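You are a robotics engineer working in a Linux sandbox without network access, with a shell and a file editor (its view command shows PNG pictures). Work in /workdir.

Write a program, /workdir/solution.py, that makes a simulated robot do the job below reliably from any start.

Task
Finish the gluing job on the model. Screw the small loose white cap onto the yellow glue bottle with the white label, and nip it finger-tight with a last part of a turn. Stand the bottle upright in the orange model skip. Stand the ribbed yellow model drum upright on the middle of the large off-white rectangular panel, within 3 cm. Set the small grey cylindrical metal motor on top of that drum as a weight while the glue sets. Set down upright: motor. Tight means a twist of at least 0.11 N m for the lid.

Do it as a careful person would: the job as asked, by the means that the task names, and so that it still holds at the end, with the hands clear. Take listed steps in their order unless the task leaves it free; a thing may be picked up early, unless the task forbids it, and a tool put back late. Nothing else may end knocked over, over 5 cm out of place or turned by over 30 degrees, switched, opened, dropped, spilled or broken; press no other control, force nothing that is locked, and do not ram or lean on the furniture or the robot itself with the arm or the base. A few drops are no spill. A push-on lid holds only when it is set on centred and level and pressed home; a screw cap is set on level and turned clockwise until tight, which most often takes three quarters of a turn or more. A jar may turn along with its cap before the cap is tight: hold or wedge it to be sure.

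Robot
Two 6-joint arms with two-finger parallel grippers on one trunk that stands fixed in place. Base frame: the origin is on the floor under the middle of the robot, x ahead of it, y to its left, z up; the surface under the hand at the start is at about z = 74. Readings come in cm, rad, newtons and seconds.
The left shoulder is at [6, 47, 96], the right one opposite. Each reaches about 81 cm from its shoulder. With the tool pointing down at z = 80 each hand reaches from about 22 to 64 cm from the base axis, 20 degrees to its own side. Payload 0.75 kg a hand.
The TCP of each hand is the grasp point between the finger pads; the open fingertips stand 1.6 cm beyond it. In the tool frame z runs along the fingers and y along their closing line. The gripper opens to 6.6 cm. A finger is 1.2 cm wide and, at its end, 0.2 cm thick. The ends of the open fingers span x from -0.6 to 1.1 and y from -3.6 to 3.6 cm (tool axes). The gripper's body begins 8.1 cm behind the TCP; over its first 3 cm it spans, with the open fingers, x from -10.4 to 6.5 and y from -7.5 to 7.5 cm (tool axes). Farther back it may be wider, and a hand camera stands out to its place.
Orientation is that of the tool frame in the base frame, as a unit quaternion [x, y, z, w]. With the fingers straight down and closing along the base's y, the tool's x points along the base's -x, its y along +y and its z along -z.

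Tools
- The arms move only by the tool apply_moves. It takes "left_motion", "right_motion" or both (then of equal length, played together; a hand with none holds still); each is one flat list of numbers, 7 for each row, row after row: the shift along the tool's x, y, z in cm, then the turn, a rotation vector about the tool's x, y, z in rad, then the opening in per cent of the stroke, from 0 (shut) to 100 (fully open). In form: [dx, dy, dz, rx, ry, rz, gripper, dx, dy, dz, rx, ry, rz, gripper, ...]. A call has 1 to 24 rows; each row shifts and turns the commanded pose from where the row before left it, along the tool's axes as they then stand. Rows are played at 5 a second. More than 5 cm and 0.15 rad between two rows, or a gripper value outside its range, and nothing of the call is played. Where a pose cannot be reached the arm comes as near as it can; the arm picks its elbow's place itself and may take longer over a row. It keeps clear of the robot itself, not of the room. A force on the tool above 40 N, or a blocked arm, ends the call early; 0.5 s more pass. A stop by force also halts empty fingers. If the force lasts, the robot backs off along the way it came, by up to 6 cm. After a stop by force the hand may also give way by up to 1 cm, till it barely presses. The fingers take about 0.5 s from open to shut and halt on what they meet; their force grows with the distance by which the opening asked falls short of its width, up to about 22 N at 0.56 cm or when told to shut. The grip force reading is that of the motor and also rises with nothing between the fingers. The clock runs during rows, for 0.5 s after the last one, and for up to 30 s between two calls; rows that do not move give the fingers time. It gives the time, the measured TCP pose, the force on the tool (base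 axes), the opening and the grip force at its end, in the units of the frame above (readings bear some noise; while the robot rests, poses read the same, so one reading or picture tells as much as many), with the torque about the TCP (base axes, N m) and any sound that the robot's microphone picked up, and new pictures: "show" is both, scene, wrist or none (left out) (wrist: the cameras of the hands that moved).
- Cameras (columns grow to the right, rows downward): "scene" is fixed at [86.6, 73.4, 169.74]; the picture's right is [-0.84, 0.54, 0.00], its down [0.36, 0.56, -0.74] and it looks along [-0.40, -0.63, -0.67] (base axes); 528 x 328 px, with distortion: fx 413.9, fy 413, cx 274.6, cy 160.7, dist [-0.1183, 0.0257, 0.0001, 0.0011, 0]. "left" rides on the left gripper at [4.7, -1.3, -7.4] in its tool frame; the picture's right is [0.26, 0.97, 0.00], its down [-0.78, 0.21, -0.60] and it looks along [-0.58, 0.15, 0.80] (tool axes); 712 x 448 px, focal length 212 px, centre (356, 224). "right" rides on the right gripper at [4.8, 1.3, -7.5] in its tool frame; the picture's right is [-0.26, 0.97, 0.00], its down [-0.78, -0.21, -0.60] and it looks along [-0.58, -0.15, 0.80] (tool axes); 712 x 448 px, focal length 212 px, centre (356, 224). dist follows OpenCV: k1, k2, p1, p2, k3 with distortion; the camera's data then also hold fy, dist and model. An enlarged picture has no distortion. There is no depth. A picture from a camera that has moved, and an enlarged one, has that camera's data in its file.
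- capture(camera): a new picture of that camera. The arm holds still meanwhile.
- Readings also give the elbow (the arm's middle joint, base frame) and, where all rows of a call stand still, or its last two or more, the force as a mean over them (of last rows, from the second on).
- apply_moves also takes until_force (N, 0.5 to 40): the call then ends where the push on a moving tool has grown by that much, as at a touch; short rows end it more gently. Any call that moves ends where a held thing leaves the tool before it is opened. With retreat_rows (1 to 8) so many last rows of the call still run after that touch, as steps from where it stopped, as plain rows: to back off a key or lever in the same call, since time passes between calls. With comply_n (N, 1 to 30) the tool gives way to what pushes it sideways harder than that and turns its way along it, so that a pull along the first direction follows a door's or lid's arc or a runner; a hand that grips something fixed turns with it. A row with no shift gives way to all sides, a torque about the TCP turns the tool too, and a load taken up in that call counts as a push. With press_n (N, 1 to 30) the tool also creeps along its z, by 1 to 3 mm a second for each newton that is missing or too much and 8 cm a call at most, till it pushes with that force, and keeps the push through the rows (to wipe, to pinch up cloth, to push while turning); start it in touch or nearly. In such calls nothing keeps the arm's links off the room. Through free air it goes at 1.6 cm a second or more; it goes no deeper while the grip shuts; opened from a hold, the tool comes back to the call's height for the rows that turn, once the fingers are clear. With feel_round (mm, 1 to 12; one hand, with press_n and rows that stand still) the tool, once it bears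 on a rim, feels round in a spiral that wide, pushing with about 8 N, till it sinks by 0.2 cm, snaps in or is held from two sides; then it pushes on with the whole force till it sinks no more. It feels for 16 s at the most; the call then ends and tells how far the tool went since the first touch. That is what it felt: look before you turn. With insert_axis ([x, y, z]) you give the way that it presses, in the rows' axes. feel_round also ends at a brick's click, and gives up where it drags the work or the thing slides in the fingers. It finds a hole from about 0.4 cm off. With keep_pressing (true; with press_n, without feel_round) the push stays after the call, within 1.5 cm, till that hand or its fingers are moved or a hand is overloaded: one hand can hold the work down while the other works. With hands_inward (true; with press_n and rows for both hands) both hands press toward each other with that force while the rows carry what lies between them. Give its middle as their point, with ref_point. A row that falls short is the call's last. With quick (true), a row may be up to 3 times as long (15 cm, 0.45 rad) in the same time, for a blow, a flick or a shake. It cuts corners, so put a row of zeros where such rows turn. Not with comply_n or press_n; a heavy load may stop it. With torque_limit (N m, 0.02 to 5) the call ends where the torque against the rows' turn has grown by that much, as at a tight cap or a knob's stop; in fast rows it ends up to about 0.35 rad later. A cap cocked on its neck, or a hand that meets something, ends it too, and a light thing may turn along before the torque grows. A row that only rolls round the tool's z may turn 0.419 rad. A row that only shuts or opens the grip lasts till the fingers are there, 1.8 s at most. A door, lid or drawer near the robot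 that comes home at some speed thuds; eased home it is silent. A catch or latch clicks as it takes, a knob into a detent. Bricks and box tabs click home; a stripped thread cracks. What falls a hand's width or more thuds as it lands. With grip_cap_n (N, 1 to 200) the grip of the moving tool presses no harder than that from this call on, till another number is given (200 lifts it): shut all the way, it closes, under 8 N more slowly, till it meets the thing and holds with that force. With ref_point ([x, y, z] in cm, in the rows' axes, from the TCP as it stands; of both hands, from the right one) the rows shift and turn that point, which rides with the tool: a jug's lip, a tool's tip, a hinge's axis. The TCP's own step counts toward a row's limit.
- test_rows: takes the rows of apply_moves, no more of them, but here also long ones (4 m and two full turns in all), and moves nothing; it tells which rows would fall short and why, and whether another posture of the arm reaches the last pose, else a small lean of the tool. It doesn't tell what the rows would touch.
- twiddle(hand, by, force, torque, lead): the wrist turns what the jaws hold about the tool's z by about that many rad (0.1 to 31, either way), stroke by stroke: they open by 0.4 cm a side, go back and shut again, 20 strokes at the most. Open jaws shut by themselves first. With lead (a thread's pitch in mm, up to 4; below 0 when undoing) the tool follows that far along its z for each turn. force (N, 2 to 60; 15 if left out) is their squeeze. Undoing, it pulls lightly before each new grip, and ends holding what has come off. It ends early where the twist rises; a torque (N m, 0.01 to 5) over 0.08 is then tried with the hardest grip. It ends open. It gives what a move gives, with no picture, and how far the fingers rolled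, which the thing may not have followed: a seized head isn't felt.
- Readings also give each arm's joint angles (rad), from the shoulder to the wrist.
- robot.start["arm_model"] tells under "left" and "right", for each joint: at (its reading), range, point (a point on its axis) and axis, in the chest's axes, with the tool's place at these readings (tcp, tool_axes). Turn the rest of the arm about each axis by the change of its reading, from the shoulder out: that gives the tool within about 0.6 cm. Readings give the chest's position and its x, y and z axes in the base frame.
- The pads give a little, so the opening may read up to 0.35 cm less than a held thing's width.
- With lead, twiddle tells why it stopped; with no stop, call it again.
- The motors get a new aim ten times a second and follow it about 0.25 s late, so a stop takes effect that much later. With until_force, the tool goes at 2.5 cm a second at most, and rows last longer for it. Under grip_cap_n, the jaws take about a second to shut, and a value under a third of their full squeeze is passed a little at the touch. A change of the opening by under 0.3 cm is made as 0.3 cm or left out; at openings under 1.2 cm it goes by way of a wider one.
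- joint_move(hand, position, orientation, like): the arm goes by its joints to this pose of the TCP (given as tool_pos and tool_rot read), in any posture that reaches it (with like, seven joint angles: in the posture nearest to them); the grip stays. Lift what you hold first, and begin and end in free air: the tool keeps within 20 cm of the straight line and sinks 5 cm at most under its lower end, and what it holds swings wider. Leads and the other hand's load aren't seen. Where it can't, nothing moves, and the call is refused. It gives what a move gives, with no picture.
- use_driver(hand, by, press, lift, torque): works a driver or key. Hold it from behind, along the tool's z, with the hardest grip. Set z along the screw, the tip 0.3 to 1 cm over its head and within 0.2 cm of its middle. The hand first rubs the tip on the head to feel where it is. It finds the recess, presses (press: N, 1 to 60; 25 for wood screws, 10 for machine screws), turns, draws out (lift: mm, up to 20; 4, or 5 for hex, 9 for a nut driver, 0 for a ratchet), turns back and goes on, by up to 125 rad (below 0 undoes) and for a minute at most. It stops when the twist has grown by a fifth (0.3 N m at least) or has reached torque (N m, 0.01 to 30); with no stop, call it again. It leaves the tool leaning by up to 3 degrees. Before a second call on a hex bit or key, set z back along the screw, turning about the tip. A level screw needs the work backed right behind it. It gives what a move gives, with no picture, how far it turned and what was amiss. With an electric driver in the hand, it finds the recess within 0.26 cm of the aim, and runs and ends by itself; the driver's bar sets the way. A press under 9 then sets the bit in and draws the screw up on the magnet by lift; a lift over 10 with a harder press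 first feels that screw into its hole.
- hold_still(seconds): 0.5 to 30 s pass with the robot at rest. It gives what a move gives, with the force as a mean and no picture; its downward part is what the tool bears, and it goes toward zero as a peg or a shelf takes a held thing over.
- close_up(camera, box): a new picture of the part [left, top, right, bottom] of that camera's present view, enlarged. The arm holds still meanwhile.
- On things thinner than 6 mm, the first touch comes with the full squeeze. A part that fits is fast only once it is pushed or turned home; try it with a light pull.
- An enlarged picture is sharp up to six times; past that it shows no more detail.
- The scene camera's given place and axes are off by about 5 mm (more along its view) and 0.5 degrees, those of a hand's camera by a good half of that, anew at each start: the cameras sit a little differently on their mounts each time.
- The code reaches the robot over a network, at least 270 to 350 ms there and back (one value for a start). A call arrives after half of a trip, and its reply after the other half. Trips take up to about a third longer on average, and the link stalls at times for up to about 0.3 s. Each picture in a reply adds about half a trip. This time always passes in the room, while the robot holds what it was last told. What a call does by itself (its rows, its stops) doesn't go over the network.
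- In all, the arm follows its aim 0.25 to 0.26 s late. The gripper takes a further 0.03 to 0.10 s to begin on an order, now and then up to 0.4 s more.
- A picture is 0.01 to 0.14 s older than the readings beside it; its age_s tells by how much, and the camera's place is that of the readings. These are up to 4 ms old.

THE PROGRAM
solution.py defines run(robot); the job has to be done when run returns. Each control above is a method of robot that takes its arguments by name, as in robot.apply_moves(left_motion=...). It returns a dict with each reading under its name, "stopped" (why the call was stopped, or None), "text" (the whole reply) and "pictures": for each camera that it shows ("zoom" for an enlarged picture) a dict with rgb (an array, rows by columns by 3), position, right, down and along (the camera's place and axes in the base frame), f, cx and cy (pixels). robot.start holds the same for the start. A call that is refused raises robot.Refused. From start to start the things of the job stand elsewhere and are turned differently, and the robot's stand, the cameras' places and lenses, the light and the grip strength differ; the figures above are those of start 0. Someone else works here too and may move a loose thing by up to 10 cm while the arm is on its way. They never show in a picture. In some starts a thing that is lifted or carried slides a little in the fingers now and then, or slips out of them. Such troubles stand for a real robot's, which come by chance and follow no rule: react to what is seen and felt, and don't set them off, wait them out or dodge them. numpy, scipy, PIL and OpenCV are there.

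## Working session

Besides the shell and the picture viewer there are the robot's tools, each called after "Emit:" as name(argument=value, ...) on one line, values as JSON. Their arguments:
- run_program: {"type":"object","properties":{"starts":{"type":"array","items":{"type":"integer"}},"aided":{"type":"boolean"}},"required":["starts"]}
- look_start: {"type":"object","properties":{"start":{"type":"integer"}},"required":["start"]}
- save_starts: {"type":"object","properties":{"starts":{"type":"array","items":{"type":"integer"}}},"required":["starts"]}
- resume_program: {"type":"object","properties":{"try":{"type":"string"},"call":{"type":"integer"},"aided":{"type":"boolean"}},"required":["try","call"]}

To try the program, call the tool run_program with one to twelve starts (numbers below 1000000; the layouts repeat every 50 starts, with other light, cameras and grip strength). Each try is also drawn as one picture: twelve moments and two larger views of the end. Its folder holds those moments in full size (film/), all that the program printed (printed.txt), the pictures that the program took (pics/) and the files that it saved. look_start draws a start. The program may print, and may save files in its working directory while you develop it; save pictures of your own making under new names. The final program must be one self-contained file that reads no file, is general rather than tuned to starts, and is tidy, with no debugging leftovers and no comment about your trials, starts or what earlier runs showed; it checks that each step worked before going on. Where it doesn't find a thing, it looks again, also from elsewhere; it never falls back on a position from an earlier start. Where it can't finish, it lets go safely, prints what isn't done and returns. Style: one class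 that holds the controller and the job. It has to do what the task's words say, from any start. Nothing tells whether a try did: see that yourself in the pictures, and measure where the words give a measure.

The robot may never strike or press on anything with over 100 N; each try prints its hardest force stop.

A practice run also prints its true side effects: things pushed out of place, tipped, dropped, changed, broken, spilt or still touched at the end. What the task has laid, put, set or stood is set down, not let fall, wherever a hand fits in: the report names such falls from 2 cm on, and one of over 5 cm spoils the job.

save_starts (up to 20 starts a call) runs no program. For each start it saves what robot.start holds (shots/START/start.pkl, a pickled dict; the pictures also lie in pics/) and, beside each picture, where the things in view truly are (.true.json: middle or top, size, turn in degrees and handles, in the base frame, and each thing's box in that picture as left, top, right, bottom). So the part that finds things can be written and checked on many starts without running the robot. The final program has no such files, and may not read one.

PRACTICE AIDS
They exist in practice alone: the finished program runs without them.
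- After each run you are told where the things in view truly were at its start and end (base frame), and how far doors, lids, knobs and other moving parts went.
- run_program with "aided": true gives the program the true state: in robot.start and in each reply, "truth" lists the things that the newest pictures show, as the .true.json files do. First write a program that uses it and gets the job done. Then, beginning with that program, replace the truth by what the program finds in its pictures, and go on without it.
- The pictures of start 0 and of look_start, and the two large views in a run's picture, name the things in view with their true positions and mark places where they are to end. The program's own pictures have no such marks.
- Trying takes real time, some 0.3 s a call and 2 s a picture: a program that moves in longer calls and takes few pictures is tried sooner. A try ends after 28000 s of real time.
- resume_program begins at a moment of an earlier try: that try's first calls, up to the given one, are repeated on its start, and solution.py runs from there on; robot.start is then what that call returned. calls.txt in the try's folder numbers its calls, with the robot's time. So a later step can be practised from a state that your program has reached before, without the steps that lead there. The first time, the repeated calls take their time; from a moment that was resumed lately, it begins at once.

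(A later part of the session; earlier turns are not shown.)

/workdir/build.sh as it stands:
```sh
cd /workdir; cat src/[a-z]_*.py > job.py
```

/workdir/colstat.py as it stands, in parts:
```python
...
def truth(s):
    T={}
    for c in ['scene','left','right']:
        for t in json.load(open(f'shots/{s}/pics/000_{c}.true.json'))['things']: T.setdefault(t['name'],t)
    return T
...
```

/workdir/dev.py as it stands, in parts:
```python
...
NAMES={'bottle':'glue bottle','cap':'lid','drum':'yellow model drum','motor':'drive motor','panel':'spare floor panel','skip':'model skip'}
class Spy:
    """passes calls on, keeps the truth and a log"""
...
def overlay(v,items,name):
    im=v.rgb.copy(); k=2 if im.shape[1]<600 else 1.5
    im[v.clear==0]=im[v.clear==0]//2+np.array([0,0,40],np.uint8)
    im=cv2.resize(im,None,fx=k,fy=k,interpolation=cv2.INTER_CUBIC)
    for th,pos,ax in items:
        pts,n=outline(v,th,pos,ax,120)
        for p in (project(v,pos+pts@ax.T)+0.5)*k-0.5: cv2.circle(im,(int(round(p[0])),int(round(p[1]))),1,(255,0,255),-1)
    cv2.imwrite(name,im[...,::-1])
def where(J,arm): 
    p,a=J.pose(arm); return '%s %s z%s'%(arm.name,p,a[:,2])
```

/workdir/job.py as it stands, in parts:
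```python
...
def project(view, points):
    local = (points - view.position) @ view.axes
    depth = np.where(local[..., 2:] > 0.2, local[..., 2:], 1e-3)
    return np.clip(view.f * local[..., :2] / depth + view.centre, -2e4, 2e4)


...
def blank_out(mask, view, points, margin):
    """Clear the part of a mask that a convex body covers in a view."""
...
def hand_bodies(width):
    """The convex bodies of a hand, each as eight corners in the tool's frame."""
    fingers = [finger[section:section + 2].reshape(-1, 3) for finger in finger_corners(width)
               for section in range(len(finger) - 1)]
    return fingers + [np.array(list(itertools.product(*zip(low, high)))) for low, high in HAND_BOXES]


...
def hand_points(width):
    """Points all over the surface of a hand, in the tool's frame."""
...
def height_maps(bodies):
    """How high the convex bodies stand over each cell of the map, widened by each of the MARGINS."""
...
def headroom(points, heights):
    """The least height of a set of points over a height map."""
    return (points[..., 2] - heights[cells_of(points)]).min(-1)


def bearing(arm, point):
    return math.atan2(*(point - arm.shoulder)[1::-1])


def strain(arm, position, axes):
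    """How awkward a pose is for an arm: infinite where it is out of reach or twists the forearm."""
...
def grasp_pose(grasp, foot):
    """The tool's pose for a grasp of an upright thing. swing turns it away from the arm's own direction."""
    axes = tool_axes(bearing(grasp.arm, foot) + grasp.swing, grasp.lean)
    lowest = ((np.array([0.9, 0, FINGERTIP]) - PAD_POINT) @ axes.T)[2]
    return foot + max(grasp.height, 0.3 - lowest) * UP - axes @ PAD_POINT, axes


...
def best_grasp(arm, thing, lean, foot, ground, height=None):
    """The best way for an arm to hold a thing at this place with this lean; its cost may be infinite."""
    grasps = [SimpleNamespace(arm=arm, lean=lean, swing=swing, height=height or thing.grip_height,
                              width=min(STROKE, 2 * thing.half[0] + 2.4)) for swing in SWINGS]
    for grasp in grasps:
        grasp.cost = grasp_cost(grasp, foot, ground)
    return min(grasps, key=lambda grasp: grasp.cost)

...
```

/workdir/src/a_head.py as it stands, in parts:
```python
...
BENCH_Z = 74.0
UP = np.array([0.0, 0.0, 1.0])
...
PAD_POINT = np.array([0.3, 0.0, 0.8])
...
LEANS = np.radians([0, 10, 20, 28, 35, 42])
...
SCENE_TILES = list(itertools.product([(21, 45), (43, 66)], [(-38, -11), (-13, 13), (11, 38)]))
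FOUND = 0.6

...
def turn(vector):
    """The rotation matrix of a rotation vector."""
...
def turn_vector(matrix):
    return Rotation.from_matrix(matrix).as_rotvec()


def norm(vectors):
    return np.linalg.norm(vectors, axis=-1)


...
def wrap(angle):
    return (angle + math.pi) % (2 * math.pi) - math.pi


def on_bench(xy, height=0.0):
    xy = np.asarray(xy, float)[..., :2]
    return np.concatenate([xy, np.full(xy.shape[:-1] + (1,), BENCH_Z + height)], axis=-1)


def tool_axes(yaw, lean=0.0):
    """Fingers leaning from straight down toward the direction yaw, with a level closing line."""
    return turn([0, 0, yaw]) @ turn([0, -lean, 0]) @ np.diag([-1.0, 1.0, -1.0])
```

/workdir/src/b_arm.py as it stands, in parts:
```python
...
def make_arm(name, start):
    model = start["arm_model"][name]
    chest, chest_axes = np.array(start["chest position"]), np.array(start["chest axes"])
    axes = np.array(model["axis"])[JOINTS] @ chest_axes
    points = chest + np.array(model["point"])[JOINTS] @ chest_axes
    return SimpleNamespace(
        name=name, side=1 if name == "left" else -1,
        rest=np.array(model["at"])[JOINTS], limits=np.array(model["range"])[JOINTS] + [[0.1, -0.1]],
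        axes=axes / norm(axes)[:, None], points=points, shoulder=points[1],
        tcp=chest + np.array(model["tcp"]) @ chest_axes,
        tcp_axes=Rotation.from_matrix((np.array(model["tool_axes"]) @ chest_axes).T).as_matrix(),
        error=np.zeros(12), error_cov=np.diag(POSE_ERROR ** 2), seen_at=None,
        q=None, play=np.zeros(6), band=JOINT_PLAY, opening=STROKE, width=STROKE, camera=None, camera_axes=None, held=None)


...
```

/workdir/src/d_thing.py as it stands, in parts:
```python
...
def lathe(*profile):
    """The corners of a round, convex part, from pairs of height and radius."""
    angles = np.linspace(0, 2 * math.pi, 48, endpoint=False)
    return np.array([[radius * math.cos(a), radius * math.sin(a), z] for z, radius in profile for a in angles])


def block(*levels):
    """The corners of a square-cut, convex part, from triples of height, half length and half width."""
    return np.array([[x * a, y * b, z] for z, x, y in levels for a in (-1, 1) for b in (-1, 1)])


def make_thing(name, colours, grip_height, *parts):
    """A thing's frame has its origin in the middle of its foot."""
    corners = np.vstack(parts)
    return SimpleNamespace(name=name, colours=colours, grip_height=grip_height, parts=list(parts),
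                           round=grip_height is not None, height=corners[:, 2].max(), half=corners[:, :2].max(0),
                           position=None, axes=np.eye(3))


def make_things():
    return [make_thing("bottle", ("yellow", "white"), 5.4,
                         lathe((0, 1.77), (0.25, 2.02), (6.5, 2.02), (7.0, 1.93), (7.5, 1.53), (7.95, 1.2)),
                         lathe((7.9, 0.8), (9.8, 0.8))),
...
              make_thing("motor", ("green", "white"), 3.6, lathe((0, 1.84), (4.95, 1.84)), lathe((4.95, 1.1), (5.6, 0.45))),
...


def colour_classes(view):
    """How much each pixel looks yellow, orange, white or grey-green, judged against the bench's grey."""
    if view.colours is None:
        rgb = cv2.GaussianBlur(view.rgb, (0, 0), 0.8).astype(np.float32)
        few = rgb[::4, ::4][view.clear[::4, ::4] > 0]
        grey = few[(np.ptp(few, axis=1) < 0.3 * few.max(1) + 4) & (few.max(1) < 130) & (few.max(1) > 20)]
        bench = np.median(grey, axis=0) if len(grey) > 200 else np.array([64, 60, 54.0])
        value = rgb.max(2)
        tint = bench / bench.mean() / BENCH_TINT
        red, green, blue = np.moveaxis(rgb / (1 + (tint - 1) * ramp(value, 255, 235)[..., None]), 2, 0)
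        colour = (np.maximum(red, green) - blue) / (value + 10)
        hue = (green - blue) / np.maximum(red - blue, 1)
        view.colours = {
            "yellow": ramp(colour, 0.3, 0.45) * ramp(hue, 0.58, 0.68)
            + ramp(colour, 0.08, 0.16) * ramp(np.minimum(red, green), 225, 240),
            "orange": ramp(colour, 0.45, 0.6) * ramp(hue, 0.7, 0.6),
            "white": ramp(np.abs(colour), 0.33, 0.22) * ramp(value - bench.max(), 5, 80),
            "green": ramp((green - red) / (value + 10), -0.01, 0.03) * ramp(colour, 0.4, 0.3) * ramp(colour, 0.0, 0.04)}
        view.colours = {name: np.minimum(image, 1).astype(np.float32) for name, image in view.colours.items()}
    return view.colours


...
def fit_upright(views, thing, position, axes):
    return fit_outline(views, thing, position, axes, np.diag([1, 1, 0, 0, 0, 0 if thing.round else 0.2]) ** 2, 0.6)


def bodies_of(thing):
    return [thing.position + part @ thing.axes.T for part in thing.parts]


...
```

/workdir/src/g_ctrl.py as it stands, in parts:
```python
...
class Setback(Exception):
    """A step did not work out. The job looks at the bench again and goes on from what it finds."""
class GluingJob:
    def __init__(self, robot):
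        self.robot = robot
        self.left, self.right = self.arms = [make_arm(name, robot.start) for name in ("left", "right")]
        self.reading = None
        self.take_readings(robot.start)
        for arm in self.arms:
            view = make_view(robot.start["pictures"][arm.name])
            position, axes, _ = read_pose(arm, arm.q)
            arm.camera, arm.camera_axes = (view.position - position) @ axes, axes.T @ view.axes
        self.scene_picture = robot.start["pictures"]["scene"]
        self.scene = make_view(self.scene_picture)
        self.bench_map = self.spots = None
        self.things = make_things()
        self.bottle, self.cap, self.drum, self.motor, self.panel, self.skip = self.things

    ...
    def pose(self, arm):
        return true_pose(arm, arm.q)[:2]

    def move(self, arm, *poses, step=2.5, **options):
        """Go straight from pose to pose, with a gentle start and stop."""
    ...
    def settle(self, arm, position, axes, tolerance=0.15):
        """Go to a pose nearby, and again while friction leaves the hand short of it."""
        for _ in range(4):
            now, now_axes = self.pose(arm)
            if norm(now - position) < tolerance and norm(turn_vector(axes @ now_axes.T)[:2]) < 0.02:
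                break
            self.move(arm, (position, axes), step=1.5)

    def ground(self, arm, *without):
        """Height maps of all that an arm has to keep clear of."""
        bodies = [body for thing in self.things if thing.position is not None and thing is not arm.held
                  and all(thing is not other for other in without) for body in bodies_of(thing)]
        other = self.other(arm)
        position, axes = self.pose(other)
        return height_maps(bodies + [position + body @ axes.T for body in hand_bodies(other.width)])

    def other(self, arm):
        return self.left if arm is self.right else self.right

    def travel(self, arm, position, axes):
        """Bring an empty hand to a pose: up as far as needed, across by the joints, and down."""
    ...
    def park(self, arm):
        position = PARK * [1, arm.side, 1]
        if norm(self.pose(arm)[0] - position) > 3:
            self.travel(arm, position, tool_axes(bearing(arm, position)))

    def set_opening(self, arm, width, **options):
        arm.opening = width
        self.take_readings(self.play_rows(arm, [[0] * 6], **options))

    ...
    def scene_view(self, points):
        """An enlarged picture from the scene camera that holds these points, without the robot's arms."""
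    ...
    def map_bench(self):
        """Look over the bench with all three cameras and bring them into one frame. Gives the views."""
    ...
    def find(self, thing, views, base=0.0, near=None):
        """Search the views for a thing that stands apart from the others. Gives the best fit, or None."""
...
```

Emit:
run_program(starts=[2,14], aided=true)

```text
start 2: the program ran to its end; ended at 79 s after 50 calls; force stops 0; side effects: none; picture: runs/012_start2/film.png
truly, at the start (base frame, cm): glue bottle middle [42.5, -12.6, 78.9], turned 86.0 degrees; model skip middle [53.0, -19.5, 76.3], turned 0.0 degrees; yellow model drum middle [26.7, -9.9, 77.1], turned -1.0 degrees; spare floor panel middle [29.2, 17.5, 74.4], turned -56.0 degrees; drive motor middle [25.5, 0.5, 76.8], turned -162.0 degrees; lid middle [44.0, 2.0, 74.8], turned -90.0 degrees; stray screw middle [48.0, 15.5, 74.2], turned -35.0 degrees; stray screw middle [48.2, -25.7, 74.2], turned -106.0 degrees; paint brush middle [61.4, 9.1, 74.5], turned 5.0 degrees; model timber middle [58.5, -33.8, 74.7], turned -85.0 degrees; model timber middle [61.0, -27.5, 74.7], turned -104.0 degrees; yellow duster middle [62.3, -4.4, 74.0], its own corners [[52.3, 6.0, 74.1], [51.7, -13.8, 74.1], [71.6, -14.4, 74.2], [72.2, 5.3, 74.1]], 100% lying open; paint stirrer middle [64.1, 13.4, 74.4], turned -10.0 degrees; cup of nuts middle [65.5, -18.5, 77.0], turned -90.0 degrees; spare wheel middle [52.0, -44.5, 75.1], turned -90.0 degrees; model timber middle [60.0, -36.0, 74.7], turned -86.0 degrees
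truly, at the end (base frame, cm): glue bottle middle [42.5, -12.6, 78.9], turned 86.0 degrees; model skip middle [53.0, -19.5, 76.3], turned 0.0 degrees; yellow model drum middle [26.7, -9.9, 77.1], turned -1.0 degrees; spare floor panel middle [29.2, 17.5, 74.4], turned -56.0 degrees; drive motor middle [25.5, 0.5, 76.8], turned -162.0 degrees; lid middle [44.0, 2.0, 74.8], turned -90.0 degrees; stray screw middle [48.2, -25.7, 74.2], turned -106.0 degrees; yellow duster middle [62.3, -4.4, 74.0], its own corners [[52.3, 6.0, 74.1], [51.7, -13.8, 74.1], [71.6, -14.4, 74.2], [72.2, 5.3, 74.1]], 100% lying open; cup of nuts middle [65.5, -18.5, 77.0], turned -90.0 degrees; model timber middle [61.0, -27.5, 74.7], turned -104.0 degrees; loading ramp middle [52.0, 47.7, 74.6], turned -90.0 degrees; paint brush middle [61.4, 9.1, 74.5], turned 5.0 degrees; model timber middle [58.5, -33.8, 74.7], turned -85.0 degrees; model timber middle [60.0, -36.0, 74.7], turned -86.0 degrees; spare wheel middle [52.0, -44.5, 75.1], turned -90.0 degrees; paint stirrer middle [64.1, 13.4, 74.4], turned -10.0 degrees
truly, parts that move: near cab door turns from 0 (shut) to 80 (open) degrees: 0 at the start, 0 to 0 on the way, 0 at the end; far cab door turns from 0 (shut) to 80 (open) degrees: 0 at the start, 0 to 0 on the way, 0 at the end; truck front wheels turns from 0 (shut) to 360 (open) degrees: -0 at the start, -0 to -0 on the way, -0 at the end
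[  2  -7 -10] [-1  1  2] [-1  1 -1] [-2 -3 -5] [-2  0 -1] [ 1  1 -1] [ 2 20  9  3  4  1]
[2 1 3] [-2  1 -1] [-1  0 -1] [1 1 0] [-1 -3 -3] [1 0 2] [ 2 20 12  3  7  2]
[-1  0 -3] [-2  0 -1] [-1 -2 -3] [ 1 -1  2] [ 0 -1  3] [2 1 0] [ 1 25  7  3  4  2]
[-2 -3  0] [-1  0 -3] [-1  0 -1] [1 1 1] [ 0 -1  0] [-1 -1  2] [ 1 21  7  2  5  2]
[  2   4 -10] [1 0 2] [ 1 -1  0] [-1 -1 -3] [-1  0  0] [1 2 3] [ 1 21 10  2  5  2]
[1 0 1] [-1  0 -2] [-1  0 -1] [0 0 0] [1 1 1] [ 0  0 -4] [ 1 22 10  2  6  3]
[-3  5  4] [ 2  2 -3] [1 0 0] [ 0 -1 -2] [ 0 -1 -1] [-3 -2 -2] [ 1 19  5  2  4  2]
[-6  5  3] [2 0 0] [0 0 1] [1 2 2] [ 0  0 -2] [ 0  0 -1] [ 1 20  9  2  5  1]

start 14: the program ran to its end; ended at 77 s after 50 calls; force stops 0; side effects: none; picture: runs/012_start14/film.png
truly, at the start (base frame, cm): glue bottle middle [52.9, -19.4, 78.9], turned 22.0 degrees; model skip middle [63.0, -24.5, 76.3], turned 0.0 degrees; yellow model drum middle [41.1, -31.5, 77.1], turned 58.0 degrees; spare floor panel middle [47.5, 11.1, 74.4], turned -4.0 degrees; drive motor middle [44.3, -4.2, 76.8], turned 130.0 degrees; lid middle [54.0, -3.0, 74.8], turned -90.0 degrees; paint brush middle [71.4, 4.1, 74.5], turned 5.0 degrees
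truly, at the end (base frame, cm): glue bottle middle [52.9, -19.4, 78.9], turned 22.0 degrees; model skip middle [63.0, -24.5, 76.3], turned 0.0 degrees; yellow model drum middle [41.1, -31.5, 77.1], turned 58.0 degrees; spare floor panel middle [47.5, 11.1, 74.4], turned -4.0 degrees; drive motor middle [44.3, -4.2, 76.8], turned 130.0 degrees; lid middle [54.0, -3.0, 74.8], turned -90.0 degrees; stray screw middle [58.2, -30.7, 74.2], turned -106.0 degrees; yellow duster middle [72.3, -9.4, 74.0], its own corners [[62.3, 1.0, 74.1], [61.7, -18.8, 74.1], [81.6, -19.4, 74.2], [82.2, 0.3, 74.1]], 100% lying open
truly, parts that move: near cab door turns from 0 (shut) to 80 (open) degrees: 0 at the start, 0 to 0 on the way, 0 at the end
[ 2 -6 -8] [-1  1 -2] [-1  0  0] [ 0 -1 -1] [ 0 -1 -1] [ 0  0 -1] [ 2 21  8  3  3  4]
[1 1 0] [ 0 -1  1] [1 0 0] [ 0  1 -3] [-2 -1  0] [-1 -3 -2] [ 3 22  8  4  4  2]
[-3  2 -1] [-1 -1  1] [ 1 -1 -2] [ 0 -1  1] [-1  1 -2] [0 1 1] [ 3 23  6  4  4  2]
[ 1 -3  2] [-2  0 -3] [0 1 0] [0 1 0] [-1  1  2] [ 0 -1  3] [ 2 22  7  4  5  3]
[  5   2 -11] [ 1 -2 -1] [-1  1 -1] [-1  0 -1] [-1  0  1] [ 2 -1  1] [ 4 22  5  2  4  3]
[-1 -1 -1] [0 1 2] [-1  0 -1] [ 0 -1  0] [1 1 0] [ 1  1 -1] [ 4 24  7  3  2  3]
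[-4  5  4] [ 2 -1 -2] [ 1  0 -1] [-1  1 -1] [-1  1  0] [ 0 -1  0] [ 3 22  8  2  2  3]
[-4  1 -1] [-1 -3  0] [0 0 0] [1 0 4] [-1  0  0] [ 0  0 -2] [ 3 21  8  2  5  3]
```

```bash
cd /workdir && cat > src/h_job.py <<'E'

    def survey(self, views):
        """Find all things that are not in a hand: where they were last seen, or else anywhere."""
        lost = []
        for thing in self.loose_things():
            fit = None if thing.position is None else fit_upright(views, thing, thing.position, thing.axes)
            if fit is not None and fit.score > FOUND:
                thing.position, thing.axes = fit.position, fit.axes
            else:
                thing.position = None
                lost.append(thing)
        for thing in lost:
            fit = self.find(thing, views)
            if fit is not None:
                thing.position, thing.axes = fit.position, fit.axes
        return [thing for thing in lost if thing.position is None]

    def loose_things(self):
        return [thing for thing in self.things if all(thing is not arm.held for arm in self.arms)]

    def watch(self, arm, *needed):
        """Look from a hand and bring up to date how it holds its load and where the things in view stand.
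        The needed things have to be seen. Tells whether anything has been moved."""
        view, moved = self.look(arm), False
        if arm.held is not None:
            self.measure_load(arm, [view])
            for body in bodies_of(arm.held):
                blank_out(view.clear, view, body, 2)
            view.colours = None
        for thing in self.loose_things():
            wanted = any(thing is other for other in needed)
            fit = fit_upright([view], thing, thing.position, thing.axes)
            if fit.score <= FOUND:
                fit = self.find(thing, [view], thing.position[2] - BENCH_Z, thing.position)
            if fit is not None and fit.score > FOUND:
                shift = norm(fit.position - thing.position)
                if wanted or (shift > 1.5 and fit.score > 0.8):
                    moved |= shift > 1.5
                    thing.position, thing.axes = fit.position, fit.axes
            elif wanted:
                raise Setback(f"the {thing.name} is not where it was")
        return moved

    def measure_load(self, arm, views):
        """Measure how a thing sits between the fingers; it may have slid or swung about the pads."""
        thing, (position, axes) = arm.held, self.pose(arm)
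        if arm.width < 2 * thing.half[0] - 0.9:
            raise Setback(f"the {thing.name} has slipped out of the fingers")
        foot, thing_axes = position + axes @ arm.load, axes @ arm.load_axes
        spread = np.zeros((6, 6))
        spread[:3, :3], spread[3:, 3:] = axes * [0.4, 0.1, 0.4], axes * [0.02, 0.08, 0.02]
        spread[:3, 3:] = np.cross(spread[3:, 3:].T, foot - position - axes @ PAD_POINT).T
        fit = fit_outline(views, thing, foot, thing_axes, spread @ spread.T, 0.6)
        if not fit.score > 0.45:
            raise Setback(f"the {thing.name} does not sit well in the fingers")
        thing.position, thing.axes = fit.position, fit.axes
        arm.load, arm.load_axes = (fit.position - position) @ axes, axes.T @ fit.axes

    # Handling things

    def reach_for(self, thing, grasp):
        """Put the open fingers round a standing thing, and shut them."""
        arm = grasp.arm
        position, axes = grasp_pose(grasp, thing.position)
        hover = (thing.height - grasp.height + 3.5) * UP
        arm.opening = grasp.width
        self.travel(arm, position + hover, axes)
        if self.watch(arm, thing):
            raise Setback("something has been moved")
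        position, axes = grasp_pose(grasp, thing.position)
        self.settle(arm, position + hover, axes, 0.4)
        self.move(arm, (position + 0.8 * UP, axes), step=1.5)
        if self.watch(arm, thing):
            raise Setback("something has been moved")
        self.settle(arm, *grasp_pose(grasp, thing.position))
        self.set_opening(arm, 0.0)
        if abs(arm.width - 2 * thing.half[0]) > 0.6:
            raise Setback(f"the fingers have missed the {thing.name}")

    def pick_up(self, thing, grasp):
        arm = grasp.arm
        self.reach_for(thing, grasp)
        position, axes = self.pose(arm)
        arm.held, arm.load, arm.load_axes = thing, (thing.position - position) @ axes, axes.T @ thing.axes
        arm.load[1] = 0.0
        self.move(arm, (position + (CARRY_HEIGHT + 0.3) * UP, axes), step=1.0, touch=True)
        self.watch(arm)

    def carry_pose(self, grasp, foot, swing):
        """The tool's pose at which its load is upright at a place."""
        arm = grasp.arm
        axes = tool_axes(bearing(arm, foot) + swing, grasp.lean)
        axes = turn(np.cross(axes @ arm.load_axes[:, 2], UP)) @ axes
        return foot - axes @ arm.load, axes

    def carry(self, grasp, goal, *needed):
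        """Carry the load to above a goal, round the other things rather than over them.
        goal is a function, as the place may be moved meanwhile."""
        arm = grasp.arm
        for _ in range(10):
            path = self.carry_path(grasp, goal())
            self.move(arm, *path[:7])
            if not self.watch(arm, *(needed if len(path) <= 7 else ())) and len(path) <= 7:
                return
        raise Setback(f"the {arm.held.name} did not get to its place")

    def carry_path(self, grasp, goal):
        arm, ground = grasp.arm, self.ground(grasp.arm)
        start, axes = arm.held.position, self.pose(arm)[1]
        swing = wrap(math.atan2(-axes[0, 1], axes[1, 1]) - bearing(arm, start))
        points = np.vstack([hand_points(2 * arm.held.half[0]), arm.load + arm.held.parts[0][::3] @ arm.load_axes.T])
        detours = norm(self.spots - on_bench(start)) + norm(self.spots - on_bench(goal)) - norm((goal - start)[:2])
        best = None
        for via in [(start + goal) / 2, *self.spots[(detours > 0.5) & (detours < 10)][::3]]:
            corners = on_bench([start, via, goal])
            way = np.r_[0, np.cumsum(norm(np.diff(corners, axis=0)) + 1e-6)]
            stops = np.linspace(0, way[-1], int(max(way[-1] / 2, abs(grasp.swing - swing) / 0.15)) + 2)
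            feet = np.array([np.interp(stops, way, column) for column in corners.T]).T
            poses = [self.carry_pose(grasp, foot, angle)
                     for foot, angle in zip(feet, np.linspace(swing, grasp.swing, len(feet)))]
            lifts = np.array([CARRY_HEIGHT - headroom(place + points @ turned.T, ground[int(2 < stop < way[-1] - 2)])
                              for (place, turned), stop in zip(poses, stops)])
            lifts = ndimage.maximum_filter1d(lifts, 3)
            poses = [(place + lift * UP, turned) for (place, turned), lift in zip(poses, lifts)]
            cost = way[-1] * np.mean(1 + 0.1 * lifts ** 2) + 100 * any(strain(arm, *pose) == math.inf for pose in poses)
            if best is None or cost < best[0]:
                best = cost, poses
        return best[1]

    def set_down(self, grasp, foot):
        """Stand the load at a place below it, let go and rise."""
        arm, thing = grasp.arm, grasp.arm.held
        position, axes = self.carry_pose(grasp, foot, grasp.swing)
        self.settle(arm, np.r_[position[:2], self.pose(arm)[0][2]], axes, 0.3)
        self.move(arm, (position + 0.7 * UP, axes), step=1.5)
        self.measure_load(arm, [self.look(arm)])
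        position, axes = self.carry_pose(grasp, foot, grasp.swing)
        self.settle(arm, position + 0.6 * UP, axes, 0.2)
        self.move(arm, (position - 0.3 * UP, axes), step=0.6, touch=True)
        position, axes = self.pose(arm)
        thing.position, thing.axes = np.r_[(position + axes @ arm.load)[:2], foot[2]], np.eye(3)
        self.let_go(arm, grasp.width, thing.height - grasp.height + 3.5)
        self.watch(arm, thing)

    def let_go(self, arm, width, rise):
        position, axes = self.pose(arm)
        arm.held = None
        self.set_opening(arm, width)
        self.move(arm, (position + rise * UP, axes), step=1.5, touch=True)

    def plan_transfer(self, thing, start, goal):
        """The best pair of grasps, of one arm and one lean, that takes a thing from start to goal."""
        best = SimpleNamespace(cost=math.inf)
        for arm in self.arms:
            ground = self.ground(arm, thing, hands=False)
            for lean in LEANS:
                take = best_grasp(arm, thing, lean, start, ground)
                if take.cost + 3 * lean < best.cost:
                    leave = best_grasp(arm, thing, lean, goal, ground)
                    if take.cost + leave.cost + 3 * lean < best.cost:
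                        best = SimpleNamespace(cost=take.cost + leave.cost + 3 * lean, take=take, leave=leave)
        return best

    def transfer(self, thing, plan, goal, *needed):
        self.park(self.other(plan.take.arm))
        self.pick_up(thing, plan.take)
        self.carry(plan.leave, goal, *needed)
        self.set_down(plan.leave, goal())
E
python3 - <<'E'
s=open('/workdir/src/g_ctrl.py').read()
s=s.replace('''    def ground(self, arm, *without):''','''    def ground(self, arm, *without, hands=True):''')
s=s.replace('''        return height_maps(bodies + [position + body @ axes.T for body in hand_bodies(other.width)])''','''        return height_maps(bodies + [position + body @ axes.T for body in hand_bodies(other.width) if hands])''')
s=s.replace("self.bottle, self.cap, self.drum, self.motor, self.panel, self.skip = self.things","self.drum, self.bottle, self.motor, self.cap, self.panel, self.skip = self.things")
open('/workdir/src/g_ctrl.py','w').write(s)
s=open('/workdir/src/d_thing.py').read()
a=s.index('    return [make_thing("bottle"'); b=s.index("def colour_classes")
s=s[:a]+'''    return [make_thing("drum", ("yellow",), 4.3, lathe((0, 2.1), (6.3, 2.1))),
            make_thing("bottle", ("yellow", "white"), 5.4,
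                       lathe((0, 1.77), (0.25, 2.02), (6.5, 2.02), (7.0, 1.93), (7.5, 1.53), (7.95, 1.2)),
                       lathe((7.9, 0.8), (9.8, 0.8))),
            make_thing("motor", ("green", "white"), 3.6,
                       lathe((0, 1.84), (4.95, 1.84)), lathe((4.95, 1.1), (5.6, 0.45))),
            make_thing("cap", ("white",), 1.0, lathe((0, 1.1), (1.48, 1.1), (1.6, 1.03))),
            make_thing("panel", ("white",), None, block((0, 7.95, 4.95), (0.8, 7.95, 4.95))),
            make_thing("skip", ("orange", "white"), None, block((0, 4.0, 2.85), (4.5, 5.3, 3.9)))]


'''+s[b:]
open('/workdir/src/d_thing.py','w').write(s)
s=open('/workdir/src/a_head.py').read()
s=s.replace("FOUND = 0.6","FOUND = 0.55\nCARRY_HEIGHT = 1.6")
open('/workdir/src/a_head.py','w').write(s)
s=open('/workdir/src/b_arm.py').read()
s=s.replace("camera_axes=None, held=None)","camera_axes=None,\n        held=None, load=None, load_axes=None)")
open('/workdir/src/b_arm.py','w').write(s)
E
cat >> dev.py <<'E'
def save(J,name):
    r=J.robot; J.robot=None; pickle.dump(J,open(name,'wb')); J.robot=r; print('saved',name,'at call',r.n)
def load(robot,name):
    J=pickle.load(open(name,'rb')); J.robot=Spy(robot); return J
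def trace(J,pics=True):
    """print what the looks give and save overlays"""
    R=J.robot; cls=type(J); st={'i':0}
    if getattr(cls,'_traced',False): return
    cls._traced=True
    look0=cls.look; reg0=job.register; fit0=job.fit_outline
    def look(self,arm):
        b=self.pose(arm); s=arm.seen_at; v=look0(self,arm); st['v']=v; st['i']+=1; st['items']=[]; a=self.pose(arm)
        print('  look',st['i'],'call',self.robot.n,arm.name,a[0],'REG FAILED' if arm.seen_at is s else 'shift %s %.1fdeg'%(a[0]-b[0],np.degrees(norm(turn_vector(a[1]@b[1].T)))))
        return v
    ml0=cls.measure_load
    def measure_load(self,arm,views):
        l=arm.load.copy(); th=arm.held
        try: ml0(self,arm,views)
        finally:
            if pics: overlay(views[0],[(th,th.position,th.axes)],'o%02d_load.png'%st['i'])
        t=self.robot.truth.get(NAMES[th.name],{})
        print('    load',th.name,arm.load,'d',arm.load-l,'tilt',np.degrees(np.cross(UP,th.axes[:,2]))[:2],'z %.2f'%th.position[2],'true',t.get('foot_top_z'),t.get('tilt'),'score %.2f'%st['fit'].score,'w',arm.width)
    def fit_outline(*a):
        st['fit']=fit0(*a); return st['fit']
    job.fit_outline=fit_outline
    w0=cls.watch
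    def watch(self,arm,*needed):
        old={t.name:t.position.copy() for t in self.loose_things()}
        try: m=w0(self,arm,*needed)
        finally:
            if pics: overlay(st['v'],[(t,t.position,t.axes) for t in self.things if t.position is not None],'o%02d.png'%st['i'])
        for t in self.loose_things():
            if norm(t.position-old[t.name])>0: print('    seen',t.name,t.position,'d',(t.position-old[t.name])[:2])
        return m
    cls.look,cls.measure_load,cls.watch=look,measure_load,watch
E
sh build.sh; cat > solution.py <<'E'
import sys; sys.path.insert(0,'/workdir')
from dev import *
def run(robot):
    R=Spy(robot); J=GluingJob(R); trace(J)
    print('lost',J.survey(J.map_bench()))
    C,H=J.right,J.left
    spot=min(J.spots,key=lambda s:norm(s-on_bench([35,-3])))
    plan=J.plan_transfer(J.cap,J.cap.position,spot); print(spot,plan.cost,plan.take.arm.name,plan.take.lean)
    J.transfer(J.cap,plan,lambda:spot)
    J.park(plan.take.arm)
    hold=best_grasp(H,J.bottle,np.radians(79),J.bottle.position,J.ground(H,J.bottle),height=6.0); print('hold',hold.cost,hold.swing)
    save(J,'J0.pkl')
    J.reach_for(J.bottle,hold); print(where(J,H),H.width)
    save(J,'J1.pkl')
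    v=J.scene_view(J.bottle.position+np.array([[x,y,z] for x in(-8,8) for y in(-5,20) for z in(0,22)]))
    v.clear[:]=1; p,a=J.pose(H); im=cv2.resize(v.rgb,None,fx=2,fy=2)
    for b in hand_bodies(H.width): cv2.polylines(im,[cv2.convexHull((project(v,p+b@a.T)*2+.5).astype(np.int32))],True,(0,255,255))
    cv2.imwrite('hand.png',im[...,::-1])
E
```

```text
(no output)
```

Emit:
run_program(starts=[3], aided=true)

```text
start 3: the program crashed; ended at 100 s after 46 calls; force stops 0; side effects: none; picture: runs/013_start3/film.png
truly, at the start (base frame, cm): glue bottle middle [39.7, -16.7, 78.9], turned -26.0 degrees; model skip middle [50.1, -16.8, 76.3], turned 12.0 degrees; yellow model drum middle [45.5, -28.3, 77.1], turned 31.0 degrees; spare floor panel middle [45.3, 24.5, 74.4], turned -180.0 degrees; drive motor middle [35.9, 10.4, 76.8], turned -97.0 degrees; lid middle [49.0, 2.0, 74.8], turned -90.0 degrees
truly, at the end (base frame, cm): glue bottle middle [39.7, -16.7, 78.9], turned -26.0 degrees; model skip middle [50.1, -16.8, 76.3], turned 12.0 degrees; yellow model drum middle [45.5, -28.3, 77.1], turned 31.0 degrees; spare floor panel middle [45.3, 24.5, 74.4], turned -180.0 degrees; drive motor middle [35.9, 10.4, 76.8], turned -97.0 degrees; lid middle [34.3, -4.0, 74.8], turned -105.0 degrees; model timber middle [66.0, -27.5, 74.7], turned -104.0 degrees; model timber middle [63.5, -33.8, 74.7], turned -85.0 degrees; yellow duster middle [67.3, -4.4, 74.0], its own corners [[57.3, 6.0, 74.1], [56.7, -13.8, 74.1], [76.6, -14.4, 74.2], [77.2, 5.3, 74.1]], 100% lying open; cup of nuts middle [70.5, -18.5, 77.0], turned -90.0 degrees; model timber middle [65.0, -36.0, 74.7], turned -86.0 degrees; spare wheel middle [57.0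, -44.5, 75.1], turned -90.0 degrees; near cab door middle [27.5, -74.5, 89.9], turned to 0.0 degrees (shut 0.0, open 80.0); stray screw middle [53.0, 15.5, 74.2], turned -35.0 degrees; paint brush middle [66.4, 9.1, 74.5], turned 5.0 degrees; far cab door middle [44.9, -74.5, 89.9], turned to 0.0 degrees (shut 0.0, open 80.0)
truly, parts that move: near cab door turns from 0 (shut) to 80 (open) degrees: 0 at the start, 0 to 0 on the way, 0 at the end; far cab door turns from 0 (shut) to 80 (open) degrees: 0 at the start, 0 to 0 on the way, 0 at the end; truck front wheels turns from 0 (shut) to 360 (open) degrees: -0 at the start, -0 to -0 on the way, -0 at the end
lost []
[34. -4. 74.] 1.2264671257625834 left 0.3490658503988659
  look 1 call 25 left [48.65  1.51 80.04] shift [-0.07 -0.23 -0.13] 0.4deg
    seen cap [48.82  1.77 74.  ] d [0.03 0.  ]
  look 2 call 27 left [48.93  1.52 76.95] shift [0.   0.01 0.02] 0.0deg
    seen cap [48.82  1.78 74.  ] d [-0.    0.01]
  look 3 call 31 left [48.59  2.25 77.07] shift [-0.    0.03  0.03] 0.0deg
    load cap [0.6  0.01 1.83] d [ 0.01  0.01 -0.01] tilt [0.57 0.55] z 75.15 true [75.1, 76.8] 1 score 0.97 w 2.07
  look 4 call 33 left [38.01 -2.37 77.69] shift [-0.06 -0.14  0.01] 0.2deg
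    load cap [0.6  0.02 1.83] d [-0.    0.01  0.01] tilt [ 0.07 -0.49] z 75.77 true [75.7, 77.4] 1 score 0.94 w 2.07
  look 5 call 35 left [33.89 -4.02 77.33] shift [-0.02 -0.05 -0.02] 0.0deg
    load cap [0.6  0.02 1.84] d [-0.  0.  0.] tilt [0.17 0.19] z 75.40 true [75.4, 77.0] 0 score 0.93 w 2.07
  look 6 call 37 left [33.87 -3.99 76.77] shift [-0.02 -0.03 -0.  ] 0.1deg
    load cap [0.6  0.02 1.83] d [ 0. -0. -0.] tilt [0.07 0.14] z 74.84 true [74.8, 76.4] 0 score 0.84 w 2.07
  look 7 call 42 left [33.92 -3.95 79.64] shift [0.03 0.06 0.05] 0.1deg
    seen cap [34.04 -4.24 74.  ] d [-0.05  0.01]
hold 1.9072084453880378 0.0
saved J0.pkl at call 44
  look 8 call 46 left [ 39.26 -16.08  86.14] REG FAILED
Traceback (most recent call last):
  File "solution.py", line 13, in run
    J.reach_for(J.bottle,hold); print(where(J,H),H.width)
    ~~~~~~~~~~~^^^^^^^^^^^^^^^
  File "/workdir/job.py", line 945, in reach_for
    if self.watch(arm, thing):
       ~~~~~~~~~~^^^^^^^^^^^^
  File "/workdir/dev.py", line 55, in watch
    try: m=w0(self,arm,*needed)
           ~~^^^^^^^^^^^^^^^^^^
  File "/workdir/job.py", line 918, in watch
    raise Setback(f"the {thing.name} is not where it was")
job.Setback: the bottle is not where it was
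```

```bash
cd /workdir && cat >> src/h_job.py <<'E'

    # Capping

    def hold_bottle(self, grasp):
        """Take the standing bottle from the side. A level hand sees no bench, so it steers by the bottle."""
        arm, bottle = grasp.arm, self.bottle
        arm.opening = grasp.width
        steep = tool_axes(bearing(arm, bottle.position), 0.6)
        self.travel(arm, bottle.position + 7 * UP - 10 * steep[:, 2], steep)
        if self.watch(arm, bottle):
            raise Setback("something has been moved")
        foot = bottle.position
        position, axes = grasp_pose(grasp, foot)
        self.travel(arm, position + 7 * UP, axes)
        for lift in (3.0, 0.8):
            self.settle(arm, position + lift * UP, axes, 0.4)
            fit = fit_outline([self.look(arm)], bottle, foot, bottle.axes, np.diag([0.5, 0.5, 0.3, 0.01, 0.01, 0]) ** 2, 0.6)
            if not fit.score > FOUND:
                raise Setback("the bottle is not where it was")
            foot = fit.position
            position, axes = grasp_pose(grasp, foot)
        self.settle(arm, position, axes)
        self.set_opening(arm, 0.0)
        if abs(arm.width - 2 * bottle.half[0]) > 0.6:
            raise Setback("the fingers have missed the bottle")
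E
cat >> dev.py <<'E'
def handpic(J,name,pts):
    v=J.scene_view(pts); im=cv2.resize(v.rgb,None,fx=2,fy=2,interpolation=cv2.INTER_CUBIC)
    for H in J.arms:
        p,a=J.pose(H)
        for b in hand_bodies(H.width): cv2.polylines(im,[cv2.convexHull((project(v,p+b@a.T)*2+.5).astype(np.int32))],True,(0,255,255))
    cv2.imwrite(name,im[...,::-1])
E
sh build.sh; cat > solution.py <<'E'
import sys; sys.path.insert(0,'/workdir')
from dev import *
def run(robot):
    J=load(robot,'/workdir/runs/013_start3/J0.pkl'); trace(J); R=J.robot; R.n=44
    C,H=J.right,J.left
    f0=job.fit_outline
    hold=best_grasp(H,J.bottle,np.radians(79),J.bottle.position,J.ground(H,J.bottle),height=6.0); print('hold',hold.cost,hold.swing)
    J.hold_bottle(hold); print(where(J,H),H.width,R.truth['glue bottle'])
    v=J.look(H); f=fit_outline([v],J.bottle,J.bottle.position,J.bottle.axes,np.diag([.5,.5,.3,.02,.02,0])**2,0.6); print(f.position-J.bottle.position,f.axes[:,2],f.score)
    overlay(v,[(J.bottle,f.position,f.axes)],'hold.png')
    save(J,'J1.pkl')
    handpic(J,'hand.png',J.bottle.position+np.array([[x,y,z] for x in(-12,5) for y in(-5,22) for z in(0,22)]))
E
```

```text
(no output)
```

Emit:
resume_program(try="013_start3", call=44, aided=true)

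```text
start 3: the program crashed; ended at 107 s after 5 calls; force stops 0; side effects: none; picture: runs/014_start3/film.png
truly, at the start (base frame, cm): glue bottle middle [39.7, -16.7, 78.9], turned -26.0 degrees; model skip middle [50.1, -16.8, 76.3], turned 12.0 degrees; yellow model drum middle [45.5, -28.3, 77.1], turned 31.0 degrees; spare floor panel middle [45.3, 24.5, 74.4], turned -180.0 degrees; drive motor middle [35.9, 10.4, 76.8], turned -97.0 degrees; lid middle [49.0, 2.0, 74.8], turned -90.0 degrees
truly, at the end (base frame, cm): glue bottle middle [39.7, -16.7, 78.9], turned -26.0 degrees; model skip middle [50.1, -16.8, 76.3], turned 12.0 degrees; yellow model drum middle [45.5, -28.3, 77.1], turned 31.0 degrees; spare floor panel middle [45.3, 24.5, 74.4], turned -180.0 degrees; drive motor middle [35.9, 10.4, 76.8], turned -97.0 degrees; lid middle [34.3, -4.0, 74.8], turned -105.0 degrees; model timber middle [66.0, -27.5, 74.7], turned -104.0 degrees; model timber middle [63.5, -33.8, 74.7], turned -85.0 degrees; yellow duster middle [67.3, -4.4, 74.0], its own corners [[57.3, 6.0, 74.1], [56.7, -13.8, 74.1], [76.6, -14.4, 74.2], [77.2, 5.3, 74.1]], 100% lying open; cup of nuts middle [70.5, -18.5, 77.0], turned -90.0 degrees; model timber middle [65.0, -36.0, 74.7], turned -86.0 degrees; spare wheel middle [57.0, -44.5, 75.1], turned -90.0 degrees; near cab door middle [27.5, -74.5, 89.9], turned to 0.0 degrees (shut 0.0, open 80.0); paint brush middle [66.4, 9.1, 74.5], turned 5.0 degrees; far cab door middle [44.9, -74.5, 89.9], turned to 0.0 degrees (shut 0.0, open 80.0); model pallet middle [67.5, -45.5, 74.5], turned -99.0 degrees
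truly, parts that move: near cab door turns from 0 (shut) to 80 (open) degrees: 0 at the start, 0 to 0 on the way, 0 at the end; far cab door turns from 0 (shut) to 80 (open) degrees: 0 at the start, 0 to 0 on the way, 0 at the end; truck front wheels turns from 0 (shut) to 360 (open) degrees: -0 at the start, -0 to -0 on the way, -0 at the end
hold 1.9072084453880378 0.0
  look 1 call 46 left [ 37.21 -12.04  87.79] shift [ 0.08 -0.09  0.08] 0.1deg
    seen bottle [ 39.44 -16.99  74.  ] d [0.03 0.04]
  look 2 call 49 left [ 39.13 -16.58  83.65] REG FAILED
Traceback (most recent call last):
  File "solution.py", line 8, in run
    J.hold_bottle(hold); print(where(J,H),H.width,R.truth['glue bottle'])
    ~~~~~~~~~~~~~^^^^^^
  File "/workdir/job.py", line 1064, in hold_bottle
    raise Setback("the bottle is not where it was")
job.Setback: the bottle is not where it was
```

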